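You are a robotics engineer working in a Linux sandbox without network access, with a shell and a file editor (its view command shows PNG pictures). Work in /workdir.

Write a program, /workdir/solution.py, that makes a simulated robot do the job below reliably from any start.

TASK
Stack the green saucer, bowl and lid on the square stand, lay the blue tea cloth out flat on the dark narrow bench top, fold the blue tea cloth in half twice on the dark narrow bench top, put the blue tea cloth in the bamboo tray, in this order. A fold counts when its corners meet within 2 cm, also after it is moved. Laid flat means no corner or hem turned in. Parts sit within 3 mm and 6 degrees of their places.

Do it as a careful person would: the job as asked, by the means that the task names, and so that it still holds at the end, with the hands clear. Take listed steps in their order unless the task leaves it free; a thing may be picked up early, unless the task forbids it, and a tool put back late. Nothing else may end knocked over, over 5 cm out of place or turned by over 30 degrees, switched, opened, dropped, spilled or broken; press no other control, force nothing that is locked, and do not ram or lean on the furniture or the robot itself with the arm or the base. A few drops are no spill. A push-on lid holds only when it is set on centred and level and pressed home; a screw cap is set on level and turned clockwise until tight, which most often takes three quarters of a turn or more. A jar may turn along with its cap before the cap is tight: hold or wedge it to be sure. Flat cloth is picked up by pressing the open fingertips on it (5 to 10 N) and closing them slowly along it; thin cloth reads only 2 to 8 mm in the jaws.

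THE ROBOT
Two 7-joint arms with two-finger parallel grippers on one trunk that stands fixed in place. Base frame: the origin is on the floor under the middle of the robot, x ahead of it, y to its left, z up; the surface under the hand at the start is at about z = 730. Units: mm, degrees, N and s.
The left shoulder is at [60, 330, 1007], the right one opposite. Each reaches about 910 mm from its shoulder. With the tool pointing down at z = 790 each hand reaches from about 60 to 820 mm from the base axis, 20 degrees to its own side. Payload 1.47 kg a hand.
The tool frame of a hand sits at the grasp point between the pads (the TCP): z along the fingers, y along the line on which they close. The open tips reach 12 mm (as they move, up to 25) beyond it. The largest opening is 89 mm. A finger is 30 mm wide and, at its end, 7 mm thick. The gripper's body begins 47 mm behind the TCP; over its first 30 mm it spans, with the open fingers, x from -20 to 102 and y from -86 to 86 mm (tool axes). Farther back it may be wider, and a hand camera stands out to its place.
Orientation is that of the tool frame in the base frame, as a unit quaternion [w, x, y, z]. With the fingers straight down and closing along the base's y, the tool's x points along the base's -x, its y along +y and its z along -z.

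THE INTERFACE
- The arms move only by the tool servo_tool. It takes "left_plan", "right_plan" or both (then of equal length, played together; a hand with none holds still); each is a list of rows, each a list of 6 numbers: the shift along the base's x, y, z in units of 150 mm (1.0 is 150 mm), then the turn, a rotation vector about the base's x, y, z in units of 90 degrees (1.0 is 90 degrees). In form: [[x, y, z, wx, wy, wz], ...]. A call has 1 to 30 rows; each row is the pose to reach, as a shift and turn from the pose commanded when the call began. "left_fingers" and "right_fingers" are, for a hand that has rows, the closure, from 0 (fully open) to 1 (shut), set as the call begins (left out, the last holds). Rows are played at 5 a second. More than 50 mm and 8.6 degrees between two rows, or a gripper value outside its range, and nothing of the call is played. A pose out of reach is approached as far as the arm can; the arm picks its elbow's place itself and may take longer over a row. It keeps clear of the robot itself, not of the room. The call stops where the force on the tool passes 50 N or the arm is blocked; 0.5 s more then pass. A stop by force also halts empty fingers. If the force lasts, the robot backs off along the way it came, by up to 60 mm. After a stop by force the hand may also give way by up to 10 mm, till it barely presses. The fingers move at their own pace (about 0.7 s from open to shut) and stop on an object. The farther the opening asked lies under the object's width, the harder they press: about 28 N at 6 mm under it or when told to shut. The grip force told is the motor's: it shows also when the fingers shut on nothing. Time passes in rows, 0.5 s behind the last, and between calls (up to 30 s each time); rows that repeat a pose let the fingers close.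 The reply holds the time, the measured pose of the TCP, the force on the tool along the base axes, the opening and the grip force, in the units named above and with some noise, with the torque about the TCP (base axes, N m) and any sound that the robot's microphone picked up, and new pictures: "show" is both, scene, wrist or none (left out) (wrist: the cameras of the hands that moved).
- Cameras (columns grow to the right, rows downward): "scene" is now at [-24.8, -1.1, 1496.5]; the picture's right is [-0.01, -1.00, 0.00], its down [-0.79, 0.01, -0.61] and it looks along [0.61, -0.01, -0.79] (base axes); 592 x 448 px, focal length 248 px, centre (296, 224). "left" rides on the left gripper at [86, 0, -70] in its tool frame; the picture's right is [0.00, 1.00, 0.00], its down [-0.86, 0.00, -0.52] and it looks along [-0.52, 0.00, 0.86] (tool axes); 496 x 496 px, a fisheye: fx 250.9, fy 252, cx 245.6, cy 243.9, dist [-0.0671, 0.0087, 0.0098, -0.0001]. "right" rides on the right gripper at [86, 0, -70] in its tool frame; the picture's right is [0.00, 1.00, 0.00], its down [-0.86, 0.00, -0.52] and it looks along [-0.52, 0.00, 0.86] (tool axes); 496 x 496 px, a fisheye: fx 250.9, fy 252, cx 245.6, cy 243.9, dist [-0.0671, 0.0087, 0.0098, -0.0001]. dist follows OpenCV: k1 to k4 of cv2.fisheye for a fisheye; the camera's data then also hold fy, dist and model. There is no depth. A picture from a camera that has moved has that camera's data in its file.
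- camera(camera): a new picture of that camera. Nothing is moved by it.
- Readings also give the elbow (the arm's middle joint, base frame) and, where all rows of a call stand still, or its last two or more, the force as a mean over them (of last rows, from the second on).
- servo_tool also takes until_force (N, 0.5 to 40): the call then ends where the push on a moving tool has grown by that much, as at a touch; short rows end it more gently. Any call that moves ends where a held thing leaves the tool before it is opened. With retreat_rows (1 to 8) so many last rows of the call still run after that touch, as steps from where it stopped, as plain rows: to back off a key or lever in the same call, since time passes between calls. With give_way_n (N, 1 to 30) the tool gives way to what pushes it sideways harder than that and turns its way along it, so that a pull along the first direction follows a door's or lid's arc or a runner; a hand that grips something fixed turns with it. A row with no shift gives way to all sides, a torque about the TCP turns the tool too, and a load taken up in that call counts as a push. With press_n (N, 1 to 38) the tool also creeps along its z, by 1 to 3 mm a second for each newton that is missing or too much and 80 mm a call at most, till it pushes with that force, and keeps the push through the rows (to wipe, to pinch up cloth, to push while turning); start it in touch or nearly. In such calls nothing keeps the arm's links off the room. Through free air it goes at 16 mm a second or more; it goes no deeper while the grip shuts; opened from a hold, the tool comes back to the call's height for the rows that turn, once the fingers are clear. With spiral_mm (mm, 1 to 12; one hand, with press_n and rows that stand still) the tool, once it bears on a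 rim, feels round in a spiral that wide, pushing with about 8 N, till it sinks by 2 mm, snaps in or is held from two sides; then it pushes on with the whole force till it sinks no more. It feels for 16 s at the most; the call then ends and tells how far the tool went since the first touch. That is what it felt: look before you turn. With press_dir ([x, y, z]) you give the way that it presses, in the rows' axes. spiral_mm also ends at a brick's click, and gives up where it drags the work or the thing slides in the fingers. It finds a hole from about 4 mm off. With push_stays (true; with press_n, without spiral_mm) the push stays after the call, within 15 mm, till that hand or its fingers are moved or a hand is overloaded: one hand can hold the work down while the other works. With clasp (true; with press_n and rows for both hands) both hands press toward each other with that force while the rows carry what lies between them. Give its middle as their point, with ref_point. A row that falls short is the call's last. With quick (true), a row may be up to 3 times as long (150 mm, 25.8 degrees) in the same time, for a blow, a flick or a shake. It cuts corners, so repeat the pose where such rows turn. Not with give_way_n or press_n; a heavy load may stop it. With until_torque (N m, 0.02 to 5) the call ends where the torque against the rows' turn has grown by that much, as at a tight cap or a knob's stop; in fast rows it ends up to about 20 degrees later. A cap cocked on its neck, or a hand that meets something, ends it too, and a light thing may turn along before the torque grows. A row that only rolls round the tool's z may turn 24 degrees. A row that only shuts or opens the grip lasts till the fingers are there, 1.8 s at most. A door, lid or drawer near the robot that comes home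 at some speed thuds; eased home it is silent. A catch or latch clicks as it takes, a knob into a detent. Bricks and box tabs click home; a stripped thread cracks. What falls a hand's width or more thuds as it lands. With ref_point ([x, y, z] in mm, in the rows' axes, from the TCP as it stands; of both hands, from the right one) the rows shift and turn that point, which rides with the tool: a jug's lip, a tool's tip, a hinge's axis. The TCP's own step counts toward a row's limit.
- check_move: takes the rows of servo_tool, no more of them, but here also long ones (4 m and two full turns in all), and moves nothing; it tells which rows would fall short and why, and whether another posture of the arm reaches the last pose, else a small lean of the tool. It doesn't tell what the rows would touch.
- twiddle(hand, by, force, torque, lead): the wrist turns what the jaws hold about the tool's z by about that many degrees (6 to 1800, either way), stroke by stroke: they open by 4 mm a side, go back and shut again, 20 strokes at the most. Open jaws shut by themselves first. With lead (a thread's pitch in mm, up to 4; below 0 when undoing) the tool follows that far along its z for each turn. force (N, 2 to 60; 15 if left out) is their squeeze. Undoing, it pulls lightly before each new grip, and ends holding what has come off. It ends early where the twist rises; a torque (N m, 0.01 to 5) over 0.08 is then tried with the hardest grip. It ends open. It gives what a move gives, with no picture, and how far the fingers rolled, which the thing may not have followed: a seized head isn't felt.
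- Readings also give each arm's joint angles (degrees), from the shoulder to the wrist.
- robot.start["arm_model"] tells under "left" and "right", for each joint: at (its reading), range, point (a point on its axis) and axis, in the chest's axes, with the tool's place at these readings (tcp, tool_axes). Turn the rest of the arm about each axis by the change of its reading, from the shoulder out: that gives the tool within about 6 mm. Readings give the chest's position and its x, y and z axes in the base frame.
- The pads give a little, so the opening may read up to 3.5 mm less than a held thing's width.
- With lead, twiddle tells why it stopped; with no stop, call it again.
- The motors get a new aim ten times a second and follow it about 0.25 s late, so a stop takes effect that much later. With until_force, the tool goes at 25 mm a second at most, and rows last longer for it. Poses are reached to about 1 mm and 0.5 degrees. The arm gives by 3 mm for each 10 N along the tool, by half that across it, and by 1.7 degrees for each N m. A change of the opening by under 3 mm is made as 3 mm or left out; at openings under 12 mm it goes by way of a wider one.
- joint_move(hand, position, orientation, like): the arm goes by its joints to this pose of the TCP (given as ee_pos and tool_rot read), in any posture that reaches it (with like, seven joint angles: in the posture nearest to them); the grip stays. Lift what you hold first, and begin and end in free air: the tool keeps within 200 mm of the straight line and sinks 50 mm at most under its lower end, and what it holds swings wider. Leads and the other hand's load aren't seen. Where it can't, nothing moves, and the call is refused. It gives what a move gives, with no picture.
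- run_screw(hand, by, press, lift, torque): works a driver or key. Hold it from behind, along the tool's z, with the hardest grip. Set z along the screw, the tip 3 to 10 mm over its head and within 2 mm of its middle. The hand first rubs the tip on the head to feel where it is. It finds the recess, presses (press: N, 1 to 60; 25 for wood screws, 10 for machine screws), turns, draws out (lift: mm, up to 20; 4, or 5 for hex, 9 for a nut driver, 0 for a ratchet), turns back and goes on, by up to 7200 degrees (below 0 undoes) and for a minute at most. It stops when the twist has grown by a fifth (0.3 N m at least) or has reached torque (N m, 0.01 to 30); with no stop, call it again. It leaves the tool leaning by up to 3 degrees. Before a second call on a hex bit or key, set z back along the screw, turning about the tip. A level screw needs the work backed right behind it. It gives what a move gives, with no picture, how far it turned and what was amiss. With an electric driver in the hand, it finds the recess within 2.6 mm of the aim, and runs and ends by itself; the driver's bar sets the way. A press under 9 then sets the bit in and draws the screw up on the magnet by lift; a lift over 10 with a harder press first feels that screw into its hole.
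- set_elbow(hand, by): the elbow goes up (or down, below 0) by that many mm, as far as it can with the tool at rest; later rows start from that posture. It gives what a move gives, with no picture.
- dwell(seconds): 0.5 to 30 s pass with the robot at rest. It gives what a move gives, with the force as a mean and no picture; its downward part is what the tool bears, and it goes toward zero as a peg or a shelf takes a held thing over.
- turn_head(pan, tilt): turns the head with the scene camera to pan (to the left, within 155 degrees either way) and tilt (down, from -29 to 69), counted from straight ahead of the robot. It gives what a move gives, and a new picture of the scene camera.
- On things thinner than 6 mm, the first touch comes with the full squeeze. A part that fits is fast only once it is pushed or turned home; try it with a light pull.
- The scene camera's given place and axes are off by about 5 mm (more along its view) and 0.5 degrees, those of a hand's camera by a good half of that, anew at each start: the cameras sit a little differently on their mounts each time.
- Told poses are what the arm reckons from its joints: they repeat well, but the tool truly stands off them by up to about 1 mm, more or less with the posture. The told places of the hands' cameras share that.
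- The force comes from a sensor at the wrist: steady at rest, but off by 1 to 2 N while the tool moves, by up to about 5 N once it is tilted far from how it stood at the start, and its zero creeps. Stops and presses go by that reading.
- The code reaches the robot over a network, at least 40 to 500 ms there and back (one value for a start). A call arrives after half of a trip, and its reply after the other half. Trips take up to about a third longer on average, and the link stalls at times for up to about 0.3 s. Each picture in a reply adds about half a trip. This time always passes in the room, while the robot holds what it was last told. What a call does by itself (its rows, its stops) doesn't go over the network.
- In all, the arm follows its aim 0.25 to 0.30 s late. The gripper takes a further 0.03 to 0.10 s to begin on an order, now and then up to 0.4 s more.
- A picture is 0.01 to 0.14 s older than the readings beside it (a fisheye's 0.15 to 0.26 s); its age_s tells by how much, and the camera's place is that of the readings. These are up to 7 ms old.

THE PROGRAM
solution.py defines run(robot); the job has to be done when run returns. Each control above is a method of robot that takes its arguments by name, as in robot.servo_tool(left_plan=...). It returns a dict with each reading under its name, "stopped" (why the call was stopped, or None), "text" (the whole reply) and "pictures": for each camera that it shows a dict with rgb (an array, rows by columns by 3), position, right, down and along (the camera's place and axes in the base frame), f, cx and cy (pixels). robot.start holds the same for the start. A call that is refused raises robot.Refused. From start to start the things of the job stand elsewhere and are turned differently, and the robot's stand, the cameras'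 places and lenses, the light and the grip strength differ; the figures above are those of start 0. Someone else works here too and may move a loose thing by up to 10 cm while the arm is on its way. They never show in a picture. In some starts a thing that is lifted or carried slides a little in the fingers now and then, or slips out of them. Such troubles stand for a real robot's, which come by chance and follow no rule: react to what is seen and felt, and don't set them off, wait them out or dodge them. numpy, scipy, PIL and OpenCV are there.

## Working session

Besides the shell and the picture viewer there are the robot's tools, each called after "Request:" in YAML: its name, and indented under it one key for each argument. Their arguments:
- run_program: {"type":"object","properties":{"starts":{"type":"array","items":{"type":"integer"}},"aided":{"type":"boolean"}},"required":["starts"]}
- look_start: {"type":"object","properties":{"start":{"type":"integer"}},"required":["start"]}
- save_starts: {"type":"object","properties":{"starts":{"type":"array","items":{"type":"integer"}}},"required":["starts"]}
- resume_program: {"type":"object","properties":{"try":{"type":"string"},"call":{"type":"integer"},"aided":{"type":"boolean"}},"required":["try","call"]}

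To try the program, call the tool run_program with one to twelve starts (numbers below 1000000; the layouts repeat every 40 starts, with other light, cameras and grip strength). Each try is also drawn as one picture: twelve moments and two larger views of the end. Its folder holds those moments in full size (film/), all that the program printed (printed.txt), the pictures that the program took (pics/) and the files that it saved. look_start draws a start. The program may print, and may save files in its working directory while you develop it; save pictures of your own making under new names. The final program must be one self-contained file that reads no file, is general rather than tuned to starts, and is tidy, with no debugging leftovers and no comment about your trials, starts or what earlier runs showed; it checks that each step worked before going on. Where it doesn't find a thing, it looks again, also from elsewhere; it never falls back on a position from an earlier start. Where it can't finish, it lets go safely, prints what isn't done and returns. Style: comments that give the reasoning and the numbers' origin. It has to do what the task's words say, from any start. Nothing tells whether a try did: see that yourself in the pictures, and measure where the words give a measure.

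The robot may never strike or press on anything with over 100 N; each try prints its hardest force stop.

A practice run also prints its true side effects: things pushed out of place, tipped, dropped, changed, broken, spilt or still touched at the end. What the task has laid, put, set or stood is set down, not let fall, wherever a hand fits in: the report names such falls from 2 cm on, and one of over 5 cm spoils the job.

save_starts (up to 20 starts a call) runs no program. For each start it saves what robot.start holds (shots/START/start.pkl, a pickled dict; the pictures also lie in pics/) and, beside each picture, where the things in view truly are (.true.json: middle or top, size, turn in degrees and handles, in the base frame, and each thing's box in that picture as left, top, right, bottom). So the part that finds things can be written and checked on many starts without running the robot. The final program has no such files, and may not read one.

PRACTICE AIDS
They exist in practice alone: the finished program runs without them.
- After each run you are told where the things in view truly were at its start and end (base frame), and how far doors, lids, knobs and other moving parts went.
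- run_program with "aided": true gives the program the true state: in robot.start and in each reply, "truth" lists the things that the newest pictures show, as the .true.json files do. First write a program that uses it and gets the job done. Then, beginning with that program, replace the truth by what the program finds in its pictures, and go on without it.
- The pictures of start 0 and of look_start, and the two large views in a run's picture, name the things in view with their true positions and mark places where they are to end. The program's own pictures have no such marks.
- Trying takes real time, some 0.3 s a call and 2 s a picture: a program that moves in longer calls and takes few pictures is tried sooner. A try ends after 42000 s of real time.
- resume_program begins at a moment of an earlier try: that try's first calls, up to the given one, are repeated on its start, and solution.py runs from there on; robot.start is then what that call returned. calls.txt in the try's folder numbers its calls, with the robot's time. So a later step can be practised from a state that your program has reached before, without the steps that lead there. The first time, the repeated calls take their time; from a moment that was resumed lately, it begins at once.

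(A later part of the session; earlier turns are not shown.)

```bash
cd /workdir; cat src/i_fold.py; cat dev/f11.py
```

```text
# ---------------------------------------------------------------- folding and putting away

def pad_pose(xy, z, gap, toward, lean, yaw):
    """The pose that has the edge of the lower pad at a place and height, the fingers leaning toward a bearing."""
    reach, rise = gap / 2 * unit(lean)
    return pose(xy + reach * unit(toward), BENCH_Z + z + rise, toward + yaw, lean * unit(toward))


class Folder:
    """Folds the cloth by lifting it along the line of the fold, so that its own weight brings the halves together."""

    HALF = 140.0

    def __init__(self, hands):
        self.hands, self.bench, self.arms = hands, hands.bench, hands.arms

    def lay_doubled(self, hands):
        """Draw the hanging halves over the front edge and let go with the fingers trailing, so that the fold lies down."""
        self.hands.follow(hands, [(-10, 165, 0)], step=20, hold=2)
        self.hands.follow(hands, [(-10, 87, 0), (50, 53, 0), (110, 30, -17), (172, 13, -35)], step=20, hold=1)
        dev_state('drawn')  # DEV
        self.arms.stay(hands, 3, gap=27)
        self.hands.follow(hands, [(200, 48, -35), (170, 130, 0)], step=30)

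    def fold_once(self, cloth):
        near_right, far_right, far_left, near_left = cloth.corners
        ends = {"left": (near_left + far_left) / 2, "right": (near_right + far_right) / 2}
        across = bearing(ends["left"] - ends["right"])
        poses = {hand: pose(end - SIDE[hand] * 20 * unit(across), BENCH_Z, LAYING_YAW[hand] + across - 90)
                 for hand, end in ends.items()}
        span, lane = norm((poses["left"] - poses["right"])[:2]), np.mean(self.hands.lane())
        self.hands.pinch(cloth, poses, 36, 7, [0], 4)
        self.hands.move({hand: [raised(self.arms.at[hand], 100),
                                pose((cloth.middle[0] - 30, lane + SIDE[hand] * (span / 2 - 1)), BENCH_Z + self.HALF + 30, LAYING_YAW[hand])]
                         for hand in HANDS}, step=20, hold=1)
        dev_state('up')  # DEV
        self.hands.check_held(HANDS)
        self.lay_doubled(HANDS)
        self.hands.expected = np.array([self.bench.edge + 115, lane])

    def turn(self, cloth, by, to, jaws):
        """Turn a folded cloth under two pressing fingertips, and bring its middle to a place."""
        hand, middle = "right", cloth.corners.mean(0)
        self.hands.aside("left")
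        self.hands.touch(cloth, {hand: pose(middle, BENCH_Z + 4, jaws + cloth.yaw)}, 70, 5)
        self.hands.slide({hand: to - middle}, 5, turn=by - cloth.yaw)
        self.hands.expected = to

    def fold_again(self, strip):
        """Take the end that lies at the front edge by its faces, and carry it over to the other end."""
        hand, hands, arms = "right", self.hands, self.arms
        near_right, far_right, far_left, near_left = strip.corners
        near, far = (near_left + near_right) / 2, (far_left + far_right) / 2
        ahead = bearing(far - near)

        def at(along, z, gap, lean):
            return pad_pose(near + along * unit(ahead), z, gap, ahead, lean, -90)

        gap, lean, below = 56, 28, -17
        self.bench.travel(hand, at(-12, 60, gap, lean), z=820, gap=gap)
        hands.move({hand: [at(-12, 15, gap, lean), at(-6, below, gap, lean)]}, step=15, hold=1)
        dev_state('down'); self.bench.picture(hand)  # DEV
        arms.go(hand, at(35, below, gap, lean), step=5, until_force=2)
        edge = (arms.measured(hand)[:2] - at(0, 0, gap, lean)[:2]) @ unit(ahead)
        dev_state('edge%.0f' % edge); self.bench.picture(hand)  # DEV
        hands.move({hand: [at(edge - 2, below, gap, lean), at(edge - 2, 3, gap, lean), at(edge + 22, 12, gap, lean)]}, step=6, hold=1)
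        dev_state('under'); self.bench.picture(hand)  # DEV
        hands.move({hand: [at(edge + 22, 12, 0, lean)]}, step=12, gap=0, hold=3)
        dev_state('shut'); self.bench.picture(hand)  # DEV
        hands.check_held([hand])
        length = norm(far - near)
        arc = [at(length / 2 - 112 * unit(a)[0], 112 * unit(a)[1], 0, 30 - a / 3) for a in range(30, 170, 20)]
        hands.move({hand: [within_reach(hand, p) for p in arc[:4]]}, step=15, hold=1)
        dev_state('top'); self.bench.picture(hand)  # DEV
        hands.move({hand: [within_reach(hand, p) for p in arc[4:] + [at(length - 18, 14, 0, -30)]]}, step=12, hold=1)
        dev_state('over'); self.bench.picture(hand)  # DEV
        arms.stay([hand], 3, gap=24)
        hands.move({hand: [within_reach(hand, p) for p in (at(length + 10, 40, 0, -30), at(length - 20, 130, 0, 0))]}, step=15)
        hands.expected = far - 70 * unit(ahead)

    def put_in_tray(self, packet):
        """Take the last fold by its two faces and trail the packet over the tray's rim."""
        hand, hands, arms, tray = "right", self.hands, self.arms, self.bench.tray.place
        near_right, far_right, far_left, near_left = packet.corners
        fold = near_right + 0.45 * (far_right - near_right)
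        back = bearing(far_right - near_right) + 90

        def at(xy, z, gap, back=back, lean=35):
            """The pose that has the lower pad's edge at this place."""
            return pose(xy + gap / 2 * unit(lean)[0] * unit(back), BENCH_Z + z + gap / 2 * unit(lean)[1],
                        back - 270, lean * unit(back))

        def beside(by, z, gap=40):
            return at(fold + by * unit(back), z, gap)

        self.bench.travel(hand, beside(-12, 60), z=820, gap=40)
        hands.move({hand: [beside(-12, 10)]}, step=20, hold=1)
        arms.go(hand, beside(-12, -2), step=3, until_force=2)
        floor = arms.measured(hand)[2] - beside(0, 0)[2] + 1
        hands.move({hand: [beside(-12, floor), beside(16, floor), beside(24, floor + 8)]}, step=6, hold=1)
        dev_state('under'); self.bench.picture(hand)  # DEV
        hands.move({hand: [beside(24, floor + 8, 0)]}, step=10, gap=0, hold=3)
        dev_state('shut'); self.bench.picture(hand)  # DEV
        hands.check_held([hand])
        x, rim = tray[0] - 0.05 * self.HALF, hands.lane()[0]
        stops = [(rim + 45, 38), (rim - 30, 38), (rim - 100, 26), (tray[1] - 63, 16)]
        hands.move({hand: [at(np.array([x, y]), z, 0, 90) for y, z in stops]}, step=12, hold=1)
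        dev_state('in'); self.bench.picture(hand)  # DEV
        end = np.array([x, stops[-1][0]])
        hands.move({hand: [at(end, 16, 24, 90)]}, gap=24, hold=2)
        hands.move({hand: [at(end - [0, 25], 40, 24, 90), at(end, 130, 24, 90, 0)]}, step=15)
        hands.expected = tray[:2]
def run(robot):
    robot,B=quick_survey(robot)
    try:
        H=ClothHands(B); F=Folder(H); A=B.arms; lane=np.mean(H.lane())
        H.expected=np.array([B.edge+115,lane])
        F.turn(H.see('left',733),-90,np.array([B.edge+128,lane-15]),-180)
        F.fold_again(H.see('right',733))
        H.see('right',736,900)
    except (Failed,Disturbed) as e: print('FAILED',e)
    finally: save_log()
```

```bash
cd /workdir; cat src/g_hands.py; cat src/d_cloth.py
```

```text
# ---------------------------------------------------------------- handling the cloth

LAYING_YAW = {"left": 90.0, "right": -270.0}    # jaws along x, and both cameras on the side away from the stack


class Disturbed(Exception):
    """The cloth was moved, missed or lost in the middle of a step: it has to be looked at again."""


def apart(left, right):
    """The level distance between the two grippers' bodies at these poses."""
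    body = np.array([(-22, -86), (102, -86), (115, 0), (102, 86), (-22, 86), (-50, 30), (-50, -30)], float)
    hulls = [(p[:2] + body @ axes_of(p)[:2, :2].T).astype(np.float32) for p in (left, right)]
    return -max(cv2.pointPolygonTest(a, tuple(map(float, point)), True) for a, b in (hulls, hulls[::-1]) for point in b)


def outside(points, thing, width):
    """How far the nearest of some points is outside a square thing."""
    own = (np.asarray(points)[..., :2] - thing.place[:2]) @ unit(thing.yaw + np.array([0, 90]))
    return np.abs(own).max(-1).min() - width / 2


class ClothHands:
    """What the hands can do with the cloth."""

    def __init__(self, bench):
        self.bench = bench
        self.arms = bench.arms
        self.expected = None    # about where the cloth is

    def lane(self):
        """The y range that is free between the tray and the stand."""
        def half(thing, width):
            return width / 2 * np.abs(unit(thing.yaw)).sum()
        tray, stand = self.bench.tray, self.bench.stand
        return tray.place[1] + half(tray, TRAY_WIDTH), stand.place[1] - half(stand, STAND_WIDTH)

    def room(self, hand, p, gap):
        """Like Bench.room, for fingers that go down to the bench: they also have to miss the stand and the tray."""
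        bench = self.bench
        tips = p[:2] + np.array([(x, y * (gap / 2 + 8)) for x in (-15, 15) for y in (-1, 1)]) @ axes_of(p)[:2, :2].T
        return min(bench.room(hand, p, gap), 8 + outside(tips, bench.stand, STAND_WIDTH),
                   8 + outside(tips, bench.tray, TRAY_WIDTH), 10 + tips[:, 0].min() - bench.edge)

    def aside(self, hand):
        """Take a hand out of the other's way and view."""
        here = self.arms.at[hand]
        if SIDE[hand] * here[1] < 350:
            xy = (np.clip(here[0], 380, 500), 400 * SIDE[hand])
            low, high = yaw_range(hand, xy)
            self.bench.travel(hand, pose(xy, 940, np.clip(here[3], low + 10, high - 10)), z=900)

    def see(self, hand, z=BENCH_Z + 1, height=940):
        """The cloth's whole outline, seen from above."""
        bench = self.bench
        self.aside("right" if hand == "left" else "left")
        if self.expected is None:
            self.expected = np.array([bench.wall - 200, np.mean(self.lane())])
        for _ in range(3):
            cloth = find_cloth(bench.look(hand, self.expected, height, LAYING_YAW[hand]), bench.wall, z)
            if cloth is None:
                cloth = bench.search(hand, "cloth", lambda view: find_cloth(view, bench.wall, z))
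            self.expected, height = cloth.middle, 950
            if cloth.whole:
                break
        dev_cloth(cloth)  # DEV
        return cloth

    def move(self, ways, **options):
        trouble = self.arms.move(ways, **options)
        if trouble:
            raise Disturbed(trouble)

    def follow(self, hands, stops, **options):
        """Move the hands in their planes of y through stops of (mm from the front edge, height, lean along x)."""
        at = self.arms.at
        self.move({hand: [within_reach(hand, pose((self.bench.edge + x, at[hand][1]), BENCH_Z + z, at[hand][3], (lean, 0)))
                          for x, z, lean in stops] for hand in hands}, **options)

    def touch(self, cloth, poses, opening, force):
        """Bring the fingertips down on the cloth and press."""
        for hand, p in poses.items():
            if self.bench.travel(hand, within_reach(hand, raised(p, 110)), gap=opening):
                raise Disturbed("a hand did not get over the cloth")
        self.move({hand: [raised(p, 9 - 13 * (opening / MAX_GAP) ** 3)] for hand, p in poses.items()}, step=25, hold=1)
        if not cloth.shows_in(self.bench.picture(next(iter(poses)))):
            raise Disturbed("the cloth was moved")
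        self.arms.stay(poses, 5, press_n=force)

    def slide(self, shifts, force, turn=0):
        """Draw the cloth over the bench under the pressing fingertips, which grip it better than the bench does."""
        self.move({hand: [self.arms.at[hand] + [*shift, 0, turn, 0, 0]] for hand, shift in shifts.items()},
                  step=9, press_n=force)
        self.withdraw(shifts)

    def pinch(self, cloth, poses, opening, force, stages, rise):
        """Gather a pleat between the fingertips, closing by stages under pressure and wholly after a little rise."""
        arms = self.arms
        self.touch(cloth, poses, opening, force)
        for gap in stages:
            arms.stay(poses, 4, press_n=force, gap=gap)
            dev_stage(poses)  # DEV
        arms.move({hand: [raised(arms.at[hand], rise)] for hand in poses}, hold=1)
        arms.stay(poses, 5 if stages[-1] else 1, gap=0)
        for hand in poses:
            arms.sync(hand)
        dev_state('pinched')  # DEV
        self.check_held(poses)

    def holds(self, hand):
        return 0.8 < self.arms.gap(hand) < 14

    def check_held(self, hands):
        if not all(self.holds(hand) for hand in hands):
            raise Disturbed("the fingers are empty")

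    def withdraw(self, hands):
        at = self.arms.at
        self.arms.move({hand: [raised(at[hand], 40), within_reach(hand, raised(at[hand], 130))] for hand in hands}, step=25)

    def let_go(self):
        """After a mishap, set down on the bench whatever is still held, and raise the hands."""
        arms, bench = self.arms, self.bench
        lifted = [hand for hand in HANDS if self.holds(hand) and arms.at[hand][2] > BENCH_Z + 30]
        for hand in HANDS:
            if hand not in lifted[:1]:
                arms.stay([hand], 3, gap=40)
                if arms.at[hand][2] < bench.TRAVEL_Z:
                    self.withdraw([hand])
                if lifted:
                    self.aside(hand)
        for hand in lifted[:1]:
            # Held by a corner it hangs as long as its diagonal; drawn along as it is lowered, it doesn't bunch.
            lane, yaw = np.mean(self.lane()), arms.at[hand][3]
            stops = [(arms.at[hand][:2], 330), ((bench.edge + 70, lane), 330), ((bench.edge + 270, lane), 25)]
            arms.go(hand, *[within_reach(hand, pose(xy, BENCH_Z + z, yaw)) for xy, z in stops], step=25)
            arms.stay([hand], 4, gap=40)
            self.withdraw([hand])
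            self.expected = np.array([bench.edge + 170, lane])


# ---------------------------------------------------------------- finding the cloth

CLOTH = 270.0
FLAT = CLOTH + 8        # the outline in a picture takes in the cloth's thickness and some blur
PITCH = CLOTH / 8       # of the white stripes; the first runs along one edge, so the opposite edge is plain


def line_through(points):
    """A line as a point and a direction."""
    return points.mean(0), np.linalg.svd(points - points.mean(0), full_matrices=False)[2][0]


def crossing(a, b):
    return a[0] + a[1] * np.linalg.lstsq(np.column_stack([a[1], -b[1]]), b[0] - a[0], rcond=None)[0][0]


class Corner(NamedTuple):
    """A tip of the cloth's outline."""
    place: np.ndarray
    sides: np.ndarray   # directions of the two sides, away from the tip: onward round the outline, and back
    arc: float          # how far round the outline it lies
    likeness: float     # to a real corner, from 0 to 1; a fold can make a tip too
    crossed: int        # the side on which the stripes end
    striped: bool       # whether a stripe runs along the other side


class Cloth:
    """The cloth's outline, anticlockwise at 1 mm steps, as one picture shows it at height z."""

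    def __init__(self, view, outline, z, whole):
        self.view, self.outline, self.z, self.whole = view, outline, z, whole
        self.middle = (outline.min(0) + outline.max(0)) / 2
        self.corners, self.dent = self.four_sides()
        near_right, far_right, far_left, near_left = self.corners
        self.depths = norm(np.array([far_left - near_left, far_right - near_right]))
        self.widths = norm(np.array([near_left - near_right, far_left - far_right]))
        self.yaw = bearing(far_left + far_right - near_left - near_right)

    def four_sides(self):
        """The four-sided figure that fits the outline, anticlockwise from its near right corner; and the
        farthest that it is from the outline, which a corner or a piece of hem turned in makes large."""
        centre, _, yaw = cv2.minAreaRect(self.outline.astype(np.float32))
        axes = unit(wrap(yaw, 90) + np.array([0, 90])).T
        own = (self.outline - centre) @ axes.T
        own /= np.abs(own).max(0)
        lines = []
        for axis, way in ((0, -1), (1, -1), (0, 1), (1, 1)):
            run = self.outline[(way * own[:, axis] > np.abs(own[:, 1 - axis])) & (np.abs(own[:, 1 - axis]) < 0.8)]
            if len(run) < 20:
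                return centre + 50 * unit(np.arange(225, 585, 90)).T, np.inf
            lines.append(line_through(run))
        corners = np.array([crossing(lines[i], lines[(i + 1) % 4]) for i in range(4)])
        border = np.linspace(corners, np.roll(corners, 1, 0), 30).reshape(-1, 1, 2)
        return corners, norm(border - self.outline).min(1).max()

    def measures(self, depth, width, within, dent):
        """Whether it is a rectangle of this size along x and y."""
        diagonals = norm(self.corners[:2] - self.corners[2:])
        return (self.whole and self.dent < dent and abs(diagonals[0] - diagonals[1]) < 2.5 * within
                and np.abs([self.depths - depth, self.widths - width]).max() < within)

    def shows_in(self, view):
        """Whether another picture has the cloth where this one has it."""
        along = np.gradient(self.outline, axis=0)
        inward = along[:, ::-1] * [-1, 1]
        agree = []
        for way in (1, -1):
            points = at_height(self.outline + 12 * way * inward, self.z)
            points = points[view.sees(points)]
            agree += list((view.sample(view.red - view.blue, points) < 0.12) == (way > 0))
        return len(agree) < 40 or np.mean(agree) > 0.8

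    def tips(self):
        """The outline's tips, each compared with the stripes of a real corner."""
        count = len(self.outline)
        onward, back = (np.roll(self.outline, shift, 0) - self.outline for shift in (-16, 16))
        angle = np.degrees(np.angle((back @ [1, 1j]) / (onward @ [1, 1j]))) % 360
        sharpest = (angle == ndimage.minimum_filter1d(angle, 33, mode="wrap")) & (angle < 150)
        tips = []
        for i in np.flatnonzero(sharpest):
            lines = [line_through(self.outline[(i + way * np.arange(4, 28)) % count]) for way in (1, -1)]
            sides = np.array([side * np.sign(side @ (point - self.outline[i])) for point, side in lines])
            opening = np.degrees(np.arccos(np.clip(sides[0] @ sides[1], -1, 1)))
            if 35 < opening < 140:
                place = crossing(*lines)
                likeness, crossed, striped = max((self.likeness(place, sides, crossed, striped), crossed, striped)
                                                 for crossed in (0, 1) for striped in (False, True))
                squareness = np.exp(-((opening - 90) / 40) ** 2 - (norm(place - self.outline[i]) / 12) ** 2)
                tips.append(Corner(place, sides, i, max(likeness, 0) * squareness, crossed, striped))
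        return tips

    def likeness(self, place, sides, crossed, striped):
        """Correlation of the pattern near a tip with one kind of corner, allowing for some crumpling."""
        u, v = np.meshgrid(np.arange(3.0, 48), np.arange(3.0, 26, 2))
        best = -1.0
        for skew in np.arange(-0.3, 0.31, 0.15):
            points = place + (u + skew * v * u / PITCH)[..., None] * sides[crossed] + v[..., None] * sides[1 - crossed]
            # In green the bench is as dark as the blue, so only a stripe is bright.
            white = self.view.sample(self.view.rgb[..., 1], at_height(points, self.z))
            for second in np.arange(-6, 4.1, 2) + (PITCH + 2.5 if striped else PITCH - 2.5):
                pattern = np.exp(-((u - second) / 4) ** 2) + striped * np.exp(-((u - 2.5) / 4) ** 2)
                best = max(best, np.corrcoef(white.ravel(), pattern.ravel())[0, 1])
        return best


def find_cloth(view, wall, z=BENCH_Z + 1):
    """The largest blue patch with its white stripes, or None."""
    points, free = bench_points(view, wall, z, 1.0)
    warm, light = view.sample(view.red - view.blue, points), view.sample(view.light, points)
    blue = free & (warm < -0.12) & (view.sample(view.blue, points) > 0.1)
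    brown = free & (warm > 0.18)
    if not (blue.any() and brown.any()):
        return None
    near_blue = ndimage.binary_dilation(blue, iterations=7)
    white = free & near_blue & (warm < 0.5 * np.median(warm[brown])) & (light > np.median(light[brown]) - 0.3)
    mask = ndimage.binary_opening(ndimage.binary_closing(blue | white, iterations=2), iterations=2)
    contours = cv2.findContours(mask.astype(np.uint8), cv2.RETR_EXTERNAL, cv2.CHAIN_APPROX_NONE)[0]
    cells = max(contours, key=cv2.contourArea, default=np.zeros((1, 1, 2), np.int32))
    if cv2.contourArea(cells) < 3000:
        return None
    rim = points[cells[:, 0, 1], cells[:, 0, 0]]
    whole = all(view.sees(rim + [*(5 * unit(angle)), 0]).all() for angle in (0, 90, 180, 270))
    rim = ndimage.gaussian_filter1d(rim[:, :2], 1.5, axis=0, mode="wrap")
    if cv2.contourArea(rim.astype(np.float32), oriented=True) < 0:
        rim = rim[::-1]
    arc = np.cumsum(norm(rim - np.roll(rim, 1, 0)))
    steps = np.arange(arc[0], arc[-1])
    return Cloth(view, np.stack([np.interp(steps, arc, column) for column in rim.T], -1), z, whole)
```

```bash
cd /workdir; cat src/h_spread.py; cat src/e_bench.py; cat src/z_log.py
```

```text
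# ---------------------------------------------------------------- laying the cloth flat

class Grip(NamedTuple):
    """Where to pinch a corner, and the direction in which the hem to be held up leaves it."""
    place: np.ndarray
    hem: float


class Spreader:
    """Holds the cloth up by two neighbouring corners, draws it onto the bench over the front edge and smooths it.

    The edge straightens the hem that hangs free. If a grip was not at a real
    corner, the cloth still ends more open than it was, and the next round does better.
    """

    ALONG = 17.0        # from the corner to the pinch along the hem: half a finger's width
    FLAP = 50.0         # from the hem to the pinch: long enough to be laid out and then pressed on
    OPENING = 36.0
    SPAN = CLOTH - 2 * ALONG - 3

    def __init__(self, hands):
        self.hands, self.bench, self.arms = hands, hands.bench, hands.arms

    def grip_at(self, corner, side):
        hem = corner.sides[side]
        inward = hem[::-1] * ([-1, 1] if side == 0 else [1, -1])
        along = self.ALONG + 2 + self.FLAP * max(corner.sides[0] @ corner.sides[1], 0)
        return Grip(corner.place + along * hem + (self.FLAP + 2) * inward, bearing(hem))

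    def pairs(self, cloth):
        """Pairs of grips, each with a measure of how likely they are neighbouring corners."""
        tips = cloth.tips()
        for a in tips:
            for b in tips:
                span, arc = norm(a.place - b.place), (b.arc - a.arc) % len(cloth.outline)
                # The stripes cross the hem between a striped and a plain corner, and run along that between like ones.
                matching = (a.crossed == 0, b.crossed == 1) == (a.striped != b.striped,) * 2
                if 130 < span < CLOTH + 25 and arc < len(cloth.outline) / 2 + 30:
                    worth = a.likeness + b.likeness + 0.3 * matching + 0.4 * np.exp(-((arc - CLOTH) / 50) ** 2) + span / 1000
                    yield worth, (self.grip_at(a, 0), self.grip_at(b, 1))

    def options(self, hand, grip):
        """The best few ways to take a grip: their worth, the pose, and the yaw at which the hem then runs along y."""
        end = (self.bench.edge + CLOTH - self.FLAP, np.mean(self.hands.lane()) + SIDE[hand] * self.SPAN / 2)
        turn = wrap(-90 * SIDE[hand] - grip.hem)
        found = []
        for square_on in (90 * SIDE[hand] - turn, 270 * SIDE[hand] - turn):
            for skew in (0, -10, 10, -20, 20):
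                p = pose(grip.place, BENCH_Z, square_on + skew)
                room = min(self.hands.room(hand, p, self.OPENING),
                           self.bench.room(hand, pose(end, BENCH_Z + 20, p[3] + turn), self.OPENING))
                found.append((min(room - 10, 0) - 3 * norm(lean_to_reach(hand, p[:2])) - abs(skew) / 4, p, p[3] + turn))
        return sorted(found, key=lambda option: -option[0])[:6]

    def plan(self, grips):
        """The best way to take two grips: by how many mm it is too tight, its poses and its last yaws."""
        if (grips[1].place - grips[0].place)[1] > -90:
            grips = grips[::-1]     # which brings the flap to the far side, as `lay` wants it
        left, right = (self.options(hand, grip) for hand, grip in zip(HANDS, grips))
        return min(((-a[0] - b[0] - min(apart(a[1], b[1]), 0), dict(zip(HANDS, (a[1], b[1]))), dict(zip(HANDS, (a[2], b[2]))))
                    for a in left for b in right), key=lambda plan: plan[0])

    def fetch(self, cloth):
        """Slide the cloth to the middle of the lane, where both hands have room."""
        hands = self.hands
        goal = np.array([self.bench.edge + 165, np.mean(hands.lane())])
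        inner = cloth.outline.mean(0)
        hand = min(HANDS, key=lambda hand: norm(inner - SHOULDER[hand]))
        lean = lean_to_reach(hand, inner)
        yaw = self.bench.best_yaw(hand, lambda yaw: [pose(inner, BENCH_Z, yaw, lean)], 180 * SIDE[hand], gap=40)
        hands.aside("right" if hand == "left" else "left")
        hands.touch(cloth, {hand: pose(inner, BENCH_Z + 8, yaw, lean)}, 40, 4)
        hands.slide({hand: goal - cloth.middle}, 4)
        hands.expected = goal

    def hold_up(self, yaws):
        """Lift the pinched corners till the cloth hangs free, swing them into line with y and stretch the hem."""
        hands, start, top = self.hands, dict(self.arms.at), BENCH_Z + CLOTH
        across, middle = (start["left"] - start["right"])[:2], (start["left"] + start["right"])[:2] / 2
        span, lane = min(norm(across), self.SPAN), np.mean(hands.lane())

        def line(share, x, z, span):
            heading = bearing(across) + share * wrap(90 - bearing(across))
            centre = np.array([x, middle[1] + share * (lane - middle[1])])
            return {hand: within_reach(hand, pose(centre + SIDE[hand] * span / 2 * unit(heading), z,
                                                  start[hand][3] + share * (yaws[hand] - start[hand][3]))) for hand in HANDS}

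        x = min(middle[0], self.bench.edge + 150)
        stops = [line(0, middle[0], BENCH_Z + 100, span), line(0, x, top - 30, span)]
        stops += [line(share, x, top, span) for share in (0.33, 0.67, 1)]
        hands.move({hand: [stop[hand] for stop in stops] for hand in HANDS}, step=25, hold=1)
        # Points that are nearer to each other than two corners come taut sooner.
        self.arms.move({hand: [p] for hand, p in line(1, x, top, self.SPAN).items()}, step=2.5, until_force=3)
        dev_state('taut')  # DEV
        hands.check_held(HANDS)

    def lay(self):
        hands, hanging = self.hands, CLOTH - self.FLAP
        hands.follow(HANDS, [(-15, hanging + 50, 0)], step=25, hold=3)
        hands.follow(HANDS, [(-15, hanging - 45, 0), (90, 115, 0), (hanging - 2, self.FLAP + 2, 0)], step=20)
        # Backing off a little as the flap comes down lays it out ahead; going on would roll it under.
        hands.follow(HANDS, [(hanging - 2, self.FLAP - 8, 0), (hanging - 22, 22, 0)], step=7, hold=1)
        self.arms.stay(HANDS, 4, gap=30)
        hands.withdraw(HANDS)
        hands.expected = np.array([self.bench.edge + 125, np.mean(hands.lane())])

    def smooth(self, cloth):
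        """Draw out the pleat that `lay` leaves, by the far hem. The rest of the cloth's weight holds against it."""
        ahead, left = unit(cloth.yaw), unit(cloth.yaw + 90)
        poses, shifts = {}, {}
        for hand, corner, depth in zip(HANDS, cloth.corners[[2, 1]], cloth.depths):
            offsets = cloth.outline - corner
            hem = offsets[(np.abs(offsets @ left + SIDE[hand] * 24) < 10) & (offsets @ ahead > -40)]
            place = corner - SIDE[hand] * 24 * left + ((np.median(hem @ ahead) if len(hem) else 0) - 13) * ahead
            shifts[hand] = max(FLAT - depth + 4, 0) * ahead + 1.5 * SIDE[hand] * left
            poses[hand] = pose(place, BENCH_Z, LAYING_YAW[hand] + cloth.yaw, lean_to_reach(hand, place + shifts[hand]))
        self.hands.touch(cloth, poses, 0, 3)
        self.hands.slide(shifts, 3)
        self.hands.expected = cloth.middle + np.mean(list(shifts.values()), axis=0) / 2

    def relay(self, cloth, turned):
        """Take the likeliest corners that the hands can get at, and lay the cloth anew."""
        def worth(pair):
            across = unit(bearing(pair[1][1].place - pair[1][0].place))[1]
            # The near pair would leave its flap on top. A pair that has just failed is left for a side's.
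            return pair[0] - 0.6 * (across < -0.5) - 0.5 * (turned and across > 0.7)

        pairs = sorted(self.pairs(cloth), key=worth, reverse=True)[:4]
        plans = [(worth(pair), *self.plan(pair[1])) for pair in pairs]
        dprint('pairs', ' '.join('%.2f/%.0f' % p[:2] for p in plans))  # DEV
        off_middle = norm(cloth.middle - [self.bench.edge + 165, np.mean(self.hands.lane())]) > 45
        if off_middle and (not plans or plans[0][1] > 14):
            return self.fetch(cloth)
        _, tight, poses, yaws = max(plans, key=lambda plan: plan[0] - plan[1] / 30, default=(0, np.inf, 0, 0))
        if tight > 25:
            return self.shake_out(cloth)
        dprint('  take', *(p[[0, 1, 3]].round() for p in poses.values()))  # DEV
        self.hands.pinch(cloth, poses, self.OPENING, 7, [0], 4)
        self.hold_up(yaws)
        self.lay()

    def shake_out(self, cloth):
        """Where two hands find no hold, lift the cloth by one tip and let it down again: that shows other corners."""
        options = [(tip.likeness + worth / 30, hand, p) for tip in cloth.tips() for side in (0, 1) for hand in HANDS
                   for worth, p, _ in self.options(hand, self.grip_at(tip, side))[:1] if worth > -15]
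        if not options:
            return self.fetch(cloth)
        _, hand, p = max(options, key=lambda option: option[0])
        self.hands.aside("right" if hand == "left" else "left")
        self.hands.pinch(cloth, {hand: p}, self.OPENING, 7, [0], 4)
        self.hands.move({hand: [within_reach(hand, raised(self.arms.at[hand], 100))]}, step=25)
        self.hands.let_go()

    def spread(self):
        """Returns the cloth once it is seen to lie flat."""
        smoothings = lays = 0
        for _ in range(24):
            cloth = self.hands.see("left")
            if cloth.measures(FLAT, FLAT, within=8, dent=7.5):
                return cloth
            pleated = (cloth.dent < 16 and np.abs(cloth.widths - FLAT).max() < 14 and abs(cloth.yaw) < 20
                       and 170 < cloth.depths.min() < FLAT - 5)
            try:
                if pleated and smoothings < 3:
                    smoothings += 1
                    self.smooth(cloth)
                else:
                    self.relay(cloth, turned=lays > 0 and cloth.dent < 30)
                    smoothings, lays = 0, lays + 1
            except Disturbed as trouble:
                print(f"Spreading the cloth: {trouble}; looking again.")
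                self.hands.let_go()
        raise Failed("the cloth could not be laid flat")


# ---------------------------------------------------------------- working over the bench

class Bench:
    """The arms, their cameras, and what has been found on the bench so far."""

    TRAVEL_Z = 850.0        # fingertips clear the finished stack (810) and the heap of cloth

    def __init__(self, robot):
        self.robot = robot
        self.arms = Arms(robot)
        self.offset = {hand: np.zeros(3) for hand in HANDS}
        self.wall = np.inf
        self.stand = self.tray = None
        self.parts = {}

    @property
    def edge(self):
        return self.wall - BENCH_DEPTH

    # ---- keeping clear

    def room(self, hand, p, gap=MAX_GAP, ignore=None):
        """The least margin in mm that a pose leaves to the wall, the tea set and the ends of the arm's ranges."""
        finger = gap / 2
        hull = np.array([(x, side * y, z) for side in (-1, 1) for x, y, z in (
            (-15, finger + 8, 20), (15, finger + 8, 20), (0, finger + 22, -20),       # fingers
            (-20, 86, -47), (-20, 0, -47), (40, 86, -47), (102, 86, -47), (102, 0, -47),   # body
            (115, 30, -90), (-50, 30, -130))])                                        # camera, wrist
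        points = tcp_of(p) + hull @ axes_of(p).T
        margins = [self.wall - points[:, 0].max()]
        for part, place in self.parts.items():
            if part is not ignore:
                margins.append(np.maximum(norm(points[:, :2] - place[:2]) - part.radius,
                                          points[:, 2] - place[2] - part.height).min())
        low, high = yaw_range(hand, p[:2])
        # Three mm for a degree: the joint's end may be neared, the furniture may not.
        margins.append(20 + 3 * min(p[3] - low, high - p[3]))
        return min(margins)

    def best_yaw(self, hand, poses_at, liked, **options):
        """The yaw nearest to `liked` of those at which all of poses_at(yaw) have room."""
        def worth(yaw):
            return min(25, *(self.room(hand, p, **options) for p in poses_at(yaw))) - abs(yaw - liked) / 100
        return max(SIDE[hand] * np.arange(-40.0, 400.0, 5.0), key=worth)

    def travel(self, hand, target, z=TRAVEL_Z, **options):
        """Go to a pose at height z or above; the hand turns only where it is well off the wall."""
        here = self.arms.at[hand]
        z = max(z, min(here[2], target[2]))
        ends = [raised(p, max(z - p[2], 0)) for p in (here, target)]
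        if abs(target[3] - here[3]) > 10:
            back = [p - [max(p[0] - self.wall + 150, 0), 0, 0, 0, 0, 0] for p in ends]
            ends[1:1] = back
        way = [within_reach(hand, p) for p in ends] + [target]
        trouble = self.arms.go(hand, *way, hold=1, **options)
        if trouble == "out of reach":
            trouble = self.arms.go(hand, *way[-2:], hold=1)
        return trouble

    def park(self, hand):
        self.travel(hand, pose((360, 360 * SIDE[hand]), 980, 90 * SIDE[hand]), gap=MAX_GAP)

    # ---- looking

    def picture(self, hand):
        return View(self.robot.camera(camera=hand)["pictures"][hand], self.offset[hand])

    def look(self, hand, xy, z, yaw=None, ahead=10):
        """A picture of a place from fingertip height z. The view is freest 10 degrees ahead of straight down."""
        past = CAMERA[0] - np.tan(np.radians(ahead)) * (z + TIP - CAMERA[2] - BENCH_Z)

        def poses_at(yaw):
            return [within_reach(hand, pose(np.asarray(xy[:2]) + unit(yaw) * past, z, yaw))]

        yaw = self.best_yaw(hand, poses_at, self.arms.at[hand][3] if yaw is None else yaw)
        self.travel(hand, poses_at(yaw)[0])
        return self.picture(hand)

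    def search(self, hand, name, find, near=None):
        """Look for a thing where it was, and then from above all along the hand's side of the bench."""
        lookouts = [(min(self.wall - 240, 660), SIDE[hand] * y) for y in (280, 420, 140, 0, 560)]
        for xy in ([] if near is None else [near]) + lookouts:
            found = find(self.look(hand, xy, 940, 90 * SIDE[hand]))
            if found is not None:
                return found
        raise Failed(f"the {name} was not found")

    def calibrate(self, hand, thing, outline_at, z):
        """Measure the camera's offset on a square thing, and return where that is.

        From opposite yaws a sideways offset shifts the thing opposite ways, and
        an offset in height changes its size.
        """
        views, seen = [], []
        first = self.arms.at[hand][3]
        for yaw in sorted((90 * SIDE[hand], 270 * SIDE[hand]), key=lambda yaw: abs(yaw - first)):
            views.append(self.look(hand, thing.place, z, yaw))
            place, support = views[-1].fit(outline_at(thing.yaw), thing.place, 10, depth=9)
            if support < 0.4:
                return None
            seen.append(place - thing.place)
        terms = np.vstack([np.hstack([np.eye(3)[:, :2], -view.axes.T]) for view in views])
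        solution = np.linalg.lstsq(terms, np.concatenate(seen), rcond=None)[0]
        self.offset[hand] = self.offset[hand] + solution[2:]
        return Square(thing.place + [solution[0], solution[1], 0], thing.yaw)

    def measure(self, hand, name, find, outline_at, z):
        """Find a square thing and calibrate on it; start over if it is moved meanwhile."""
        for _ in range(3):
            thing = self.calibrate(hand, self.search(hand, name, lambda view: find(view, self.wall)), outline_at, z)
            if thing is not None:
                return thing
        raise Failed(f"the {name} could not be measured")

    def survey(self):
        """Bring the arms into a known posture and find the bench, the tray, the stand and the parts."""
        self.arms.move({hand: [pose((350, 280 * SIDE[hand]), 1000, self.arms.at[hand][3])] for hand in HANDS})
        for hand in HANDS:
            # Elbow up and wrist unflipped: from here the whole bench is reached without a change of posture.
            self.arms.settle_posture(hand, pose((380, 330 * SIDE[hand]), 1000, 90 * SIDE[hand]),
                                     like=[20, -20, -20, 120, -10, 75, -90])
        wall = find_wall(self.picture("left")) or find_wall(self.picture("right")) \
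            or find_wall(self.look("left", (420, 150), 960))
        if wall is None:
            raise Failed("the bench was not found")
        self.wall = wall
        self.tray = self.measure("right", "tray", find_tray, tray_outline, 900)
        self.wall = find_wall(self.picture("right")) or wall
        self.park("right")
        self.stand = self.measure("left", "stand", find_stand, stand_outline, 850)
        view = self.look("left", (self.wall - 240, self.stand.place[1] + 110), 940, 90)
        for part in PARTS:
            place = find_part(view, self.wall, part, self.stand.place)
            self.parts[part] = self.search_part(part) if place is None else place

    def search_part(self, part):
        return self.search("left", part.name, lambda view: find_part(view, self.wall, part, self.stand.place),
                           self.parts.get(part))


# ================= development only =================
import pickle, time as _time
LOG = []
def truth(rep):
    t = rep.get('truth') or []
    if isinstance(t, dict): t = t.get('things', t)
    return {x['name']: x for x in t}
TRUE = {}
class Spy:
    def __init__(s, robot):
        s._r = robot; s.start = robot.start; s.Refused = robot.Refused; s.n = 0; s.state = dict(robot.start)
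        TRUE.update(truth(robot.start))
    def __getattr__(s, name):
        f = getattr(s._r, name)
        def g(**kw):
            if BEN[0] is not None: STATES[s.n]=snapshot(BEN[0])
            rep = f(**kw); s.n += 1
            s.state.update({k: v for k, v in rep.items() if k != 'pictures'})
            TRUE.update(truth(rep))
            bad = [l for l in rep.get('text', '').split('\n') if 'out of reach' in l]
            if name != 'check_move' and (rep.get('stopped') or bad) and 'as was asked' not in str(rep.get('stopped')): dprint('   [%d] %s' % (s.n, str(rep.get('stopped') or bad[0])[:170]))
            if rep.get('pictures'):
                LOG.append(dict(n=s.n, tag=TAG[0], pictures=rep['pictures'], truth=truth(rep), state={k: v for k, v in s.state.items() if k.startswith(('left_', 'right_', 'clock'))}))
            return rep
        return g
TAG = ['']
BEN=[None]; STATES={}
def snapshot(B):
    return dict(wall=B.wall,offset={h:list(v) for h,v in B.offset.items()},stand=B.stand and [list(B.stand.place),B.stand.yaw],tray=B.tray and [list(B.tray.place),B.tray.yaw],at={h:list(v) for h,v in B.arms.at.items()})
def save_log():
    if BEN[0] is not None: STATES[SPY[0].n]=snapshot(BEN[0])
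    pickle.dump(LOG, open('log.pkl', 'wb')); pickle.dump(STATES, open('states.pkl','wb'))
NAME={'green saucer':'green saucer','bowl':'brewing bowl','lid':'brewing bowl lid'}
def _tr(part):
    t=TRUE.get(NAME[part.name]); return t and np.array(t['centre'],float)-[0,0,part.height/2]
def dev_pick(part,seen,support):
    t=_tr(part)
    if t is not None and (support<.6 or norm(seen-t)>2.5): dprint('   hover err',np.round(seen-t,1),'%.2f'%support)
_ST=[0]
def dev_stand(place,support):
    t=TRUE.get('square brewing stand')
    if t: _ST[0]=place[:2]-t['centre'][:2]
    if support<.35 or norm(np.atleast_1d(_ST[0]))>2: dprint('   stand err',np.round(_ST[0],1),'%.2f'%support)
def dev_hand(part,foot,tilt,support,yaw,slid):
    t=_tr(part); o=''
    if t is not None:
        e=foot-t; e[:2]-=_ST[0]; o='rel err along %.1f across %.1f z %.1f'%(e[:2]@unit(yaw),e[:2]@unit(yaw+90),e[2])
    dprint('   HAND',part.name,o,'tilt %.1f %.2f'%(tilt,support),'slid',np.round(slid,1))

_DF=[None]
def dprint(*a):
    if _DF[0] is None: _DF[0]=open('dev.txt','w')
    print(*a,file=_DF[0],flush=True)
np.set_printoptions(precision=1,suppress=True,linewidth=200)
SPY=[None]
def tc(): return TRUE.get('blue tea cloth')
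def dev_state(tag,extra=''):
    s=SPY[0].state; c=tc(); o=''
    if c:
        C=np.array(c['own_corners']); o=' '.join('%.0f,%.0f,%.0f'%(p[0],p[1],p[2]-730) for p in C)+' top%.0f op%.2f'%(c['top_z']-730,c['lies_open'])
        D=sorted(norm(C[i]-C[j]) for i in range(4) for j in range(i))
        if D[0]>150: o+=' L '+' '.join('%.0f'%v for v in norm(C-np.roll(C,-1,0)))+' D %.0f %.0f'%(norm(C[0]-C[2]),norm(C[1]-C[3]))
        if D[1]<60: o+=' PAIRS %.0f %.0f'%(D[0],D[1]) if D[5]>100 else ' SPREAD %.1f'%D[5]
    dprint(' #%d %-7s gap %.1f %.1f |'%(SPY[0].n,tag,s['left_finger_gap'],s['right_finger_gap']),o,extra)
def dev_cloth(cloth):
    LOG[-1]['offset']=cloth.view.place-np.array(cloth.view.picture['position']); LOG[-1]['see']=cloth.z
    dev_state('see'+('' if cloth.whole else '-cut'),'| d %.0f %.0f w %.0f %.0f dent %.1f'%(*cloth.depths,*cloth.widths,cloth.dent))
def quick_survey(robot):
    robot=Spy(robot); SPY[0]=robot
    B=Bench(robot); TAG[0]='survey'; BEN[0]=B
    B.search_part=lambda p: None
    if STATE:
        robot.n=STATE['n']; B.wall=STATE['wall']; B.offset={h:np.array(v) for h,v in STATE['offset'].items()}
        B.stand,B.tray=(Square(np.array(STATE[k][0]),STATE[k][1]) for k in('stand','tray')); B.arms.at={h:np.array(v) for h,v in STATE['at'].items()}
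    else: B.survey()
    B.parts={p:B.stand.place+[0,0,p.seat] for p in PARTS}
    dprint('edge %.0f'%B.edge,'offset',B.offset,'calls',robot.n); TAG[0]='cloth'
    return robot,B

STAGES=[False]
def dev_stage(hands):
    if STAGES[0]: dev_state('stage',' '.join('F%.0f'%SPY[0].state[h+'_contact_force'][2] for h in hands))
```

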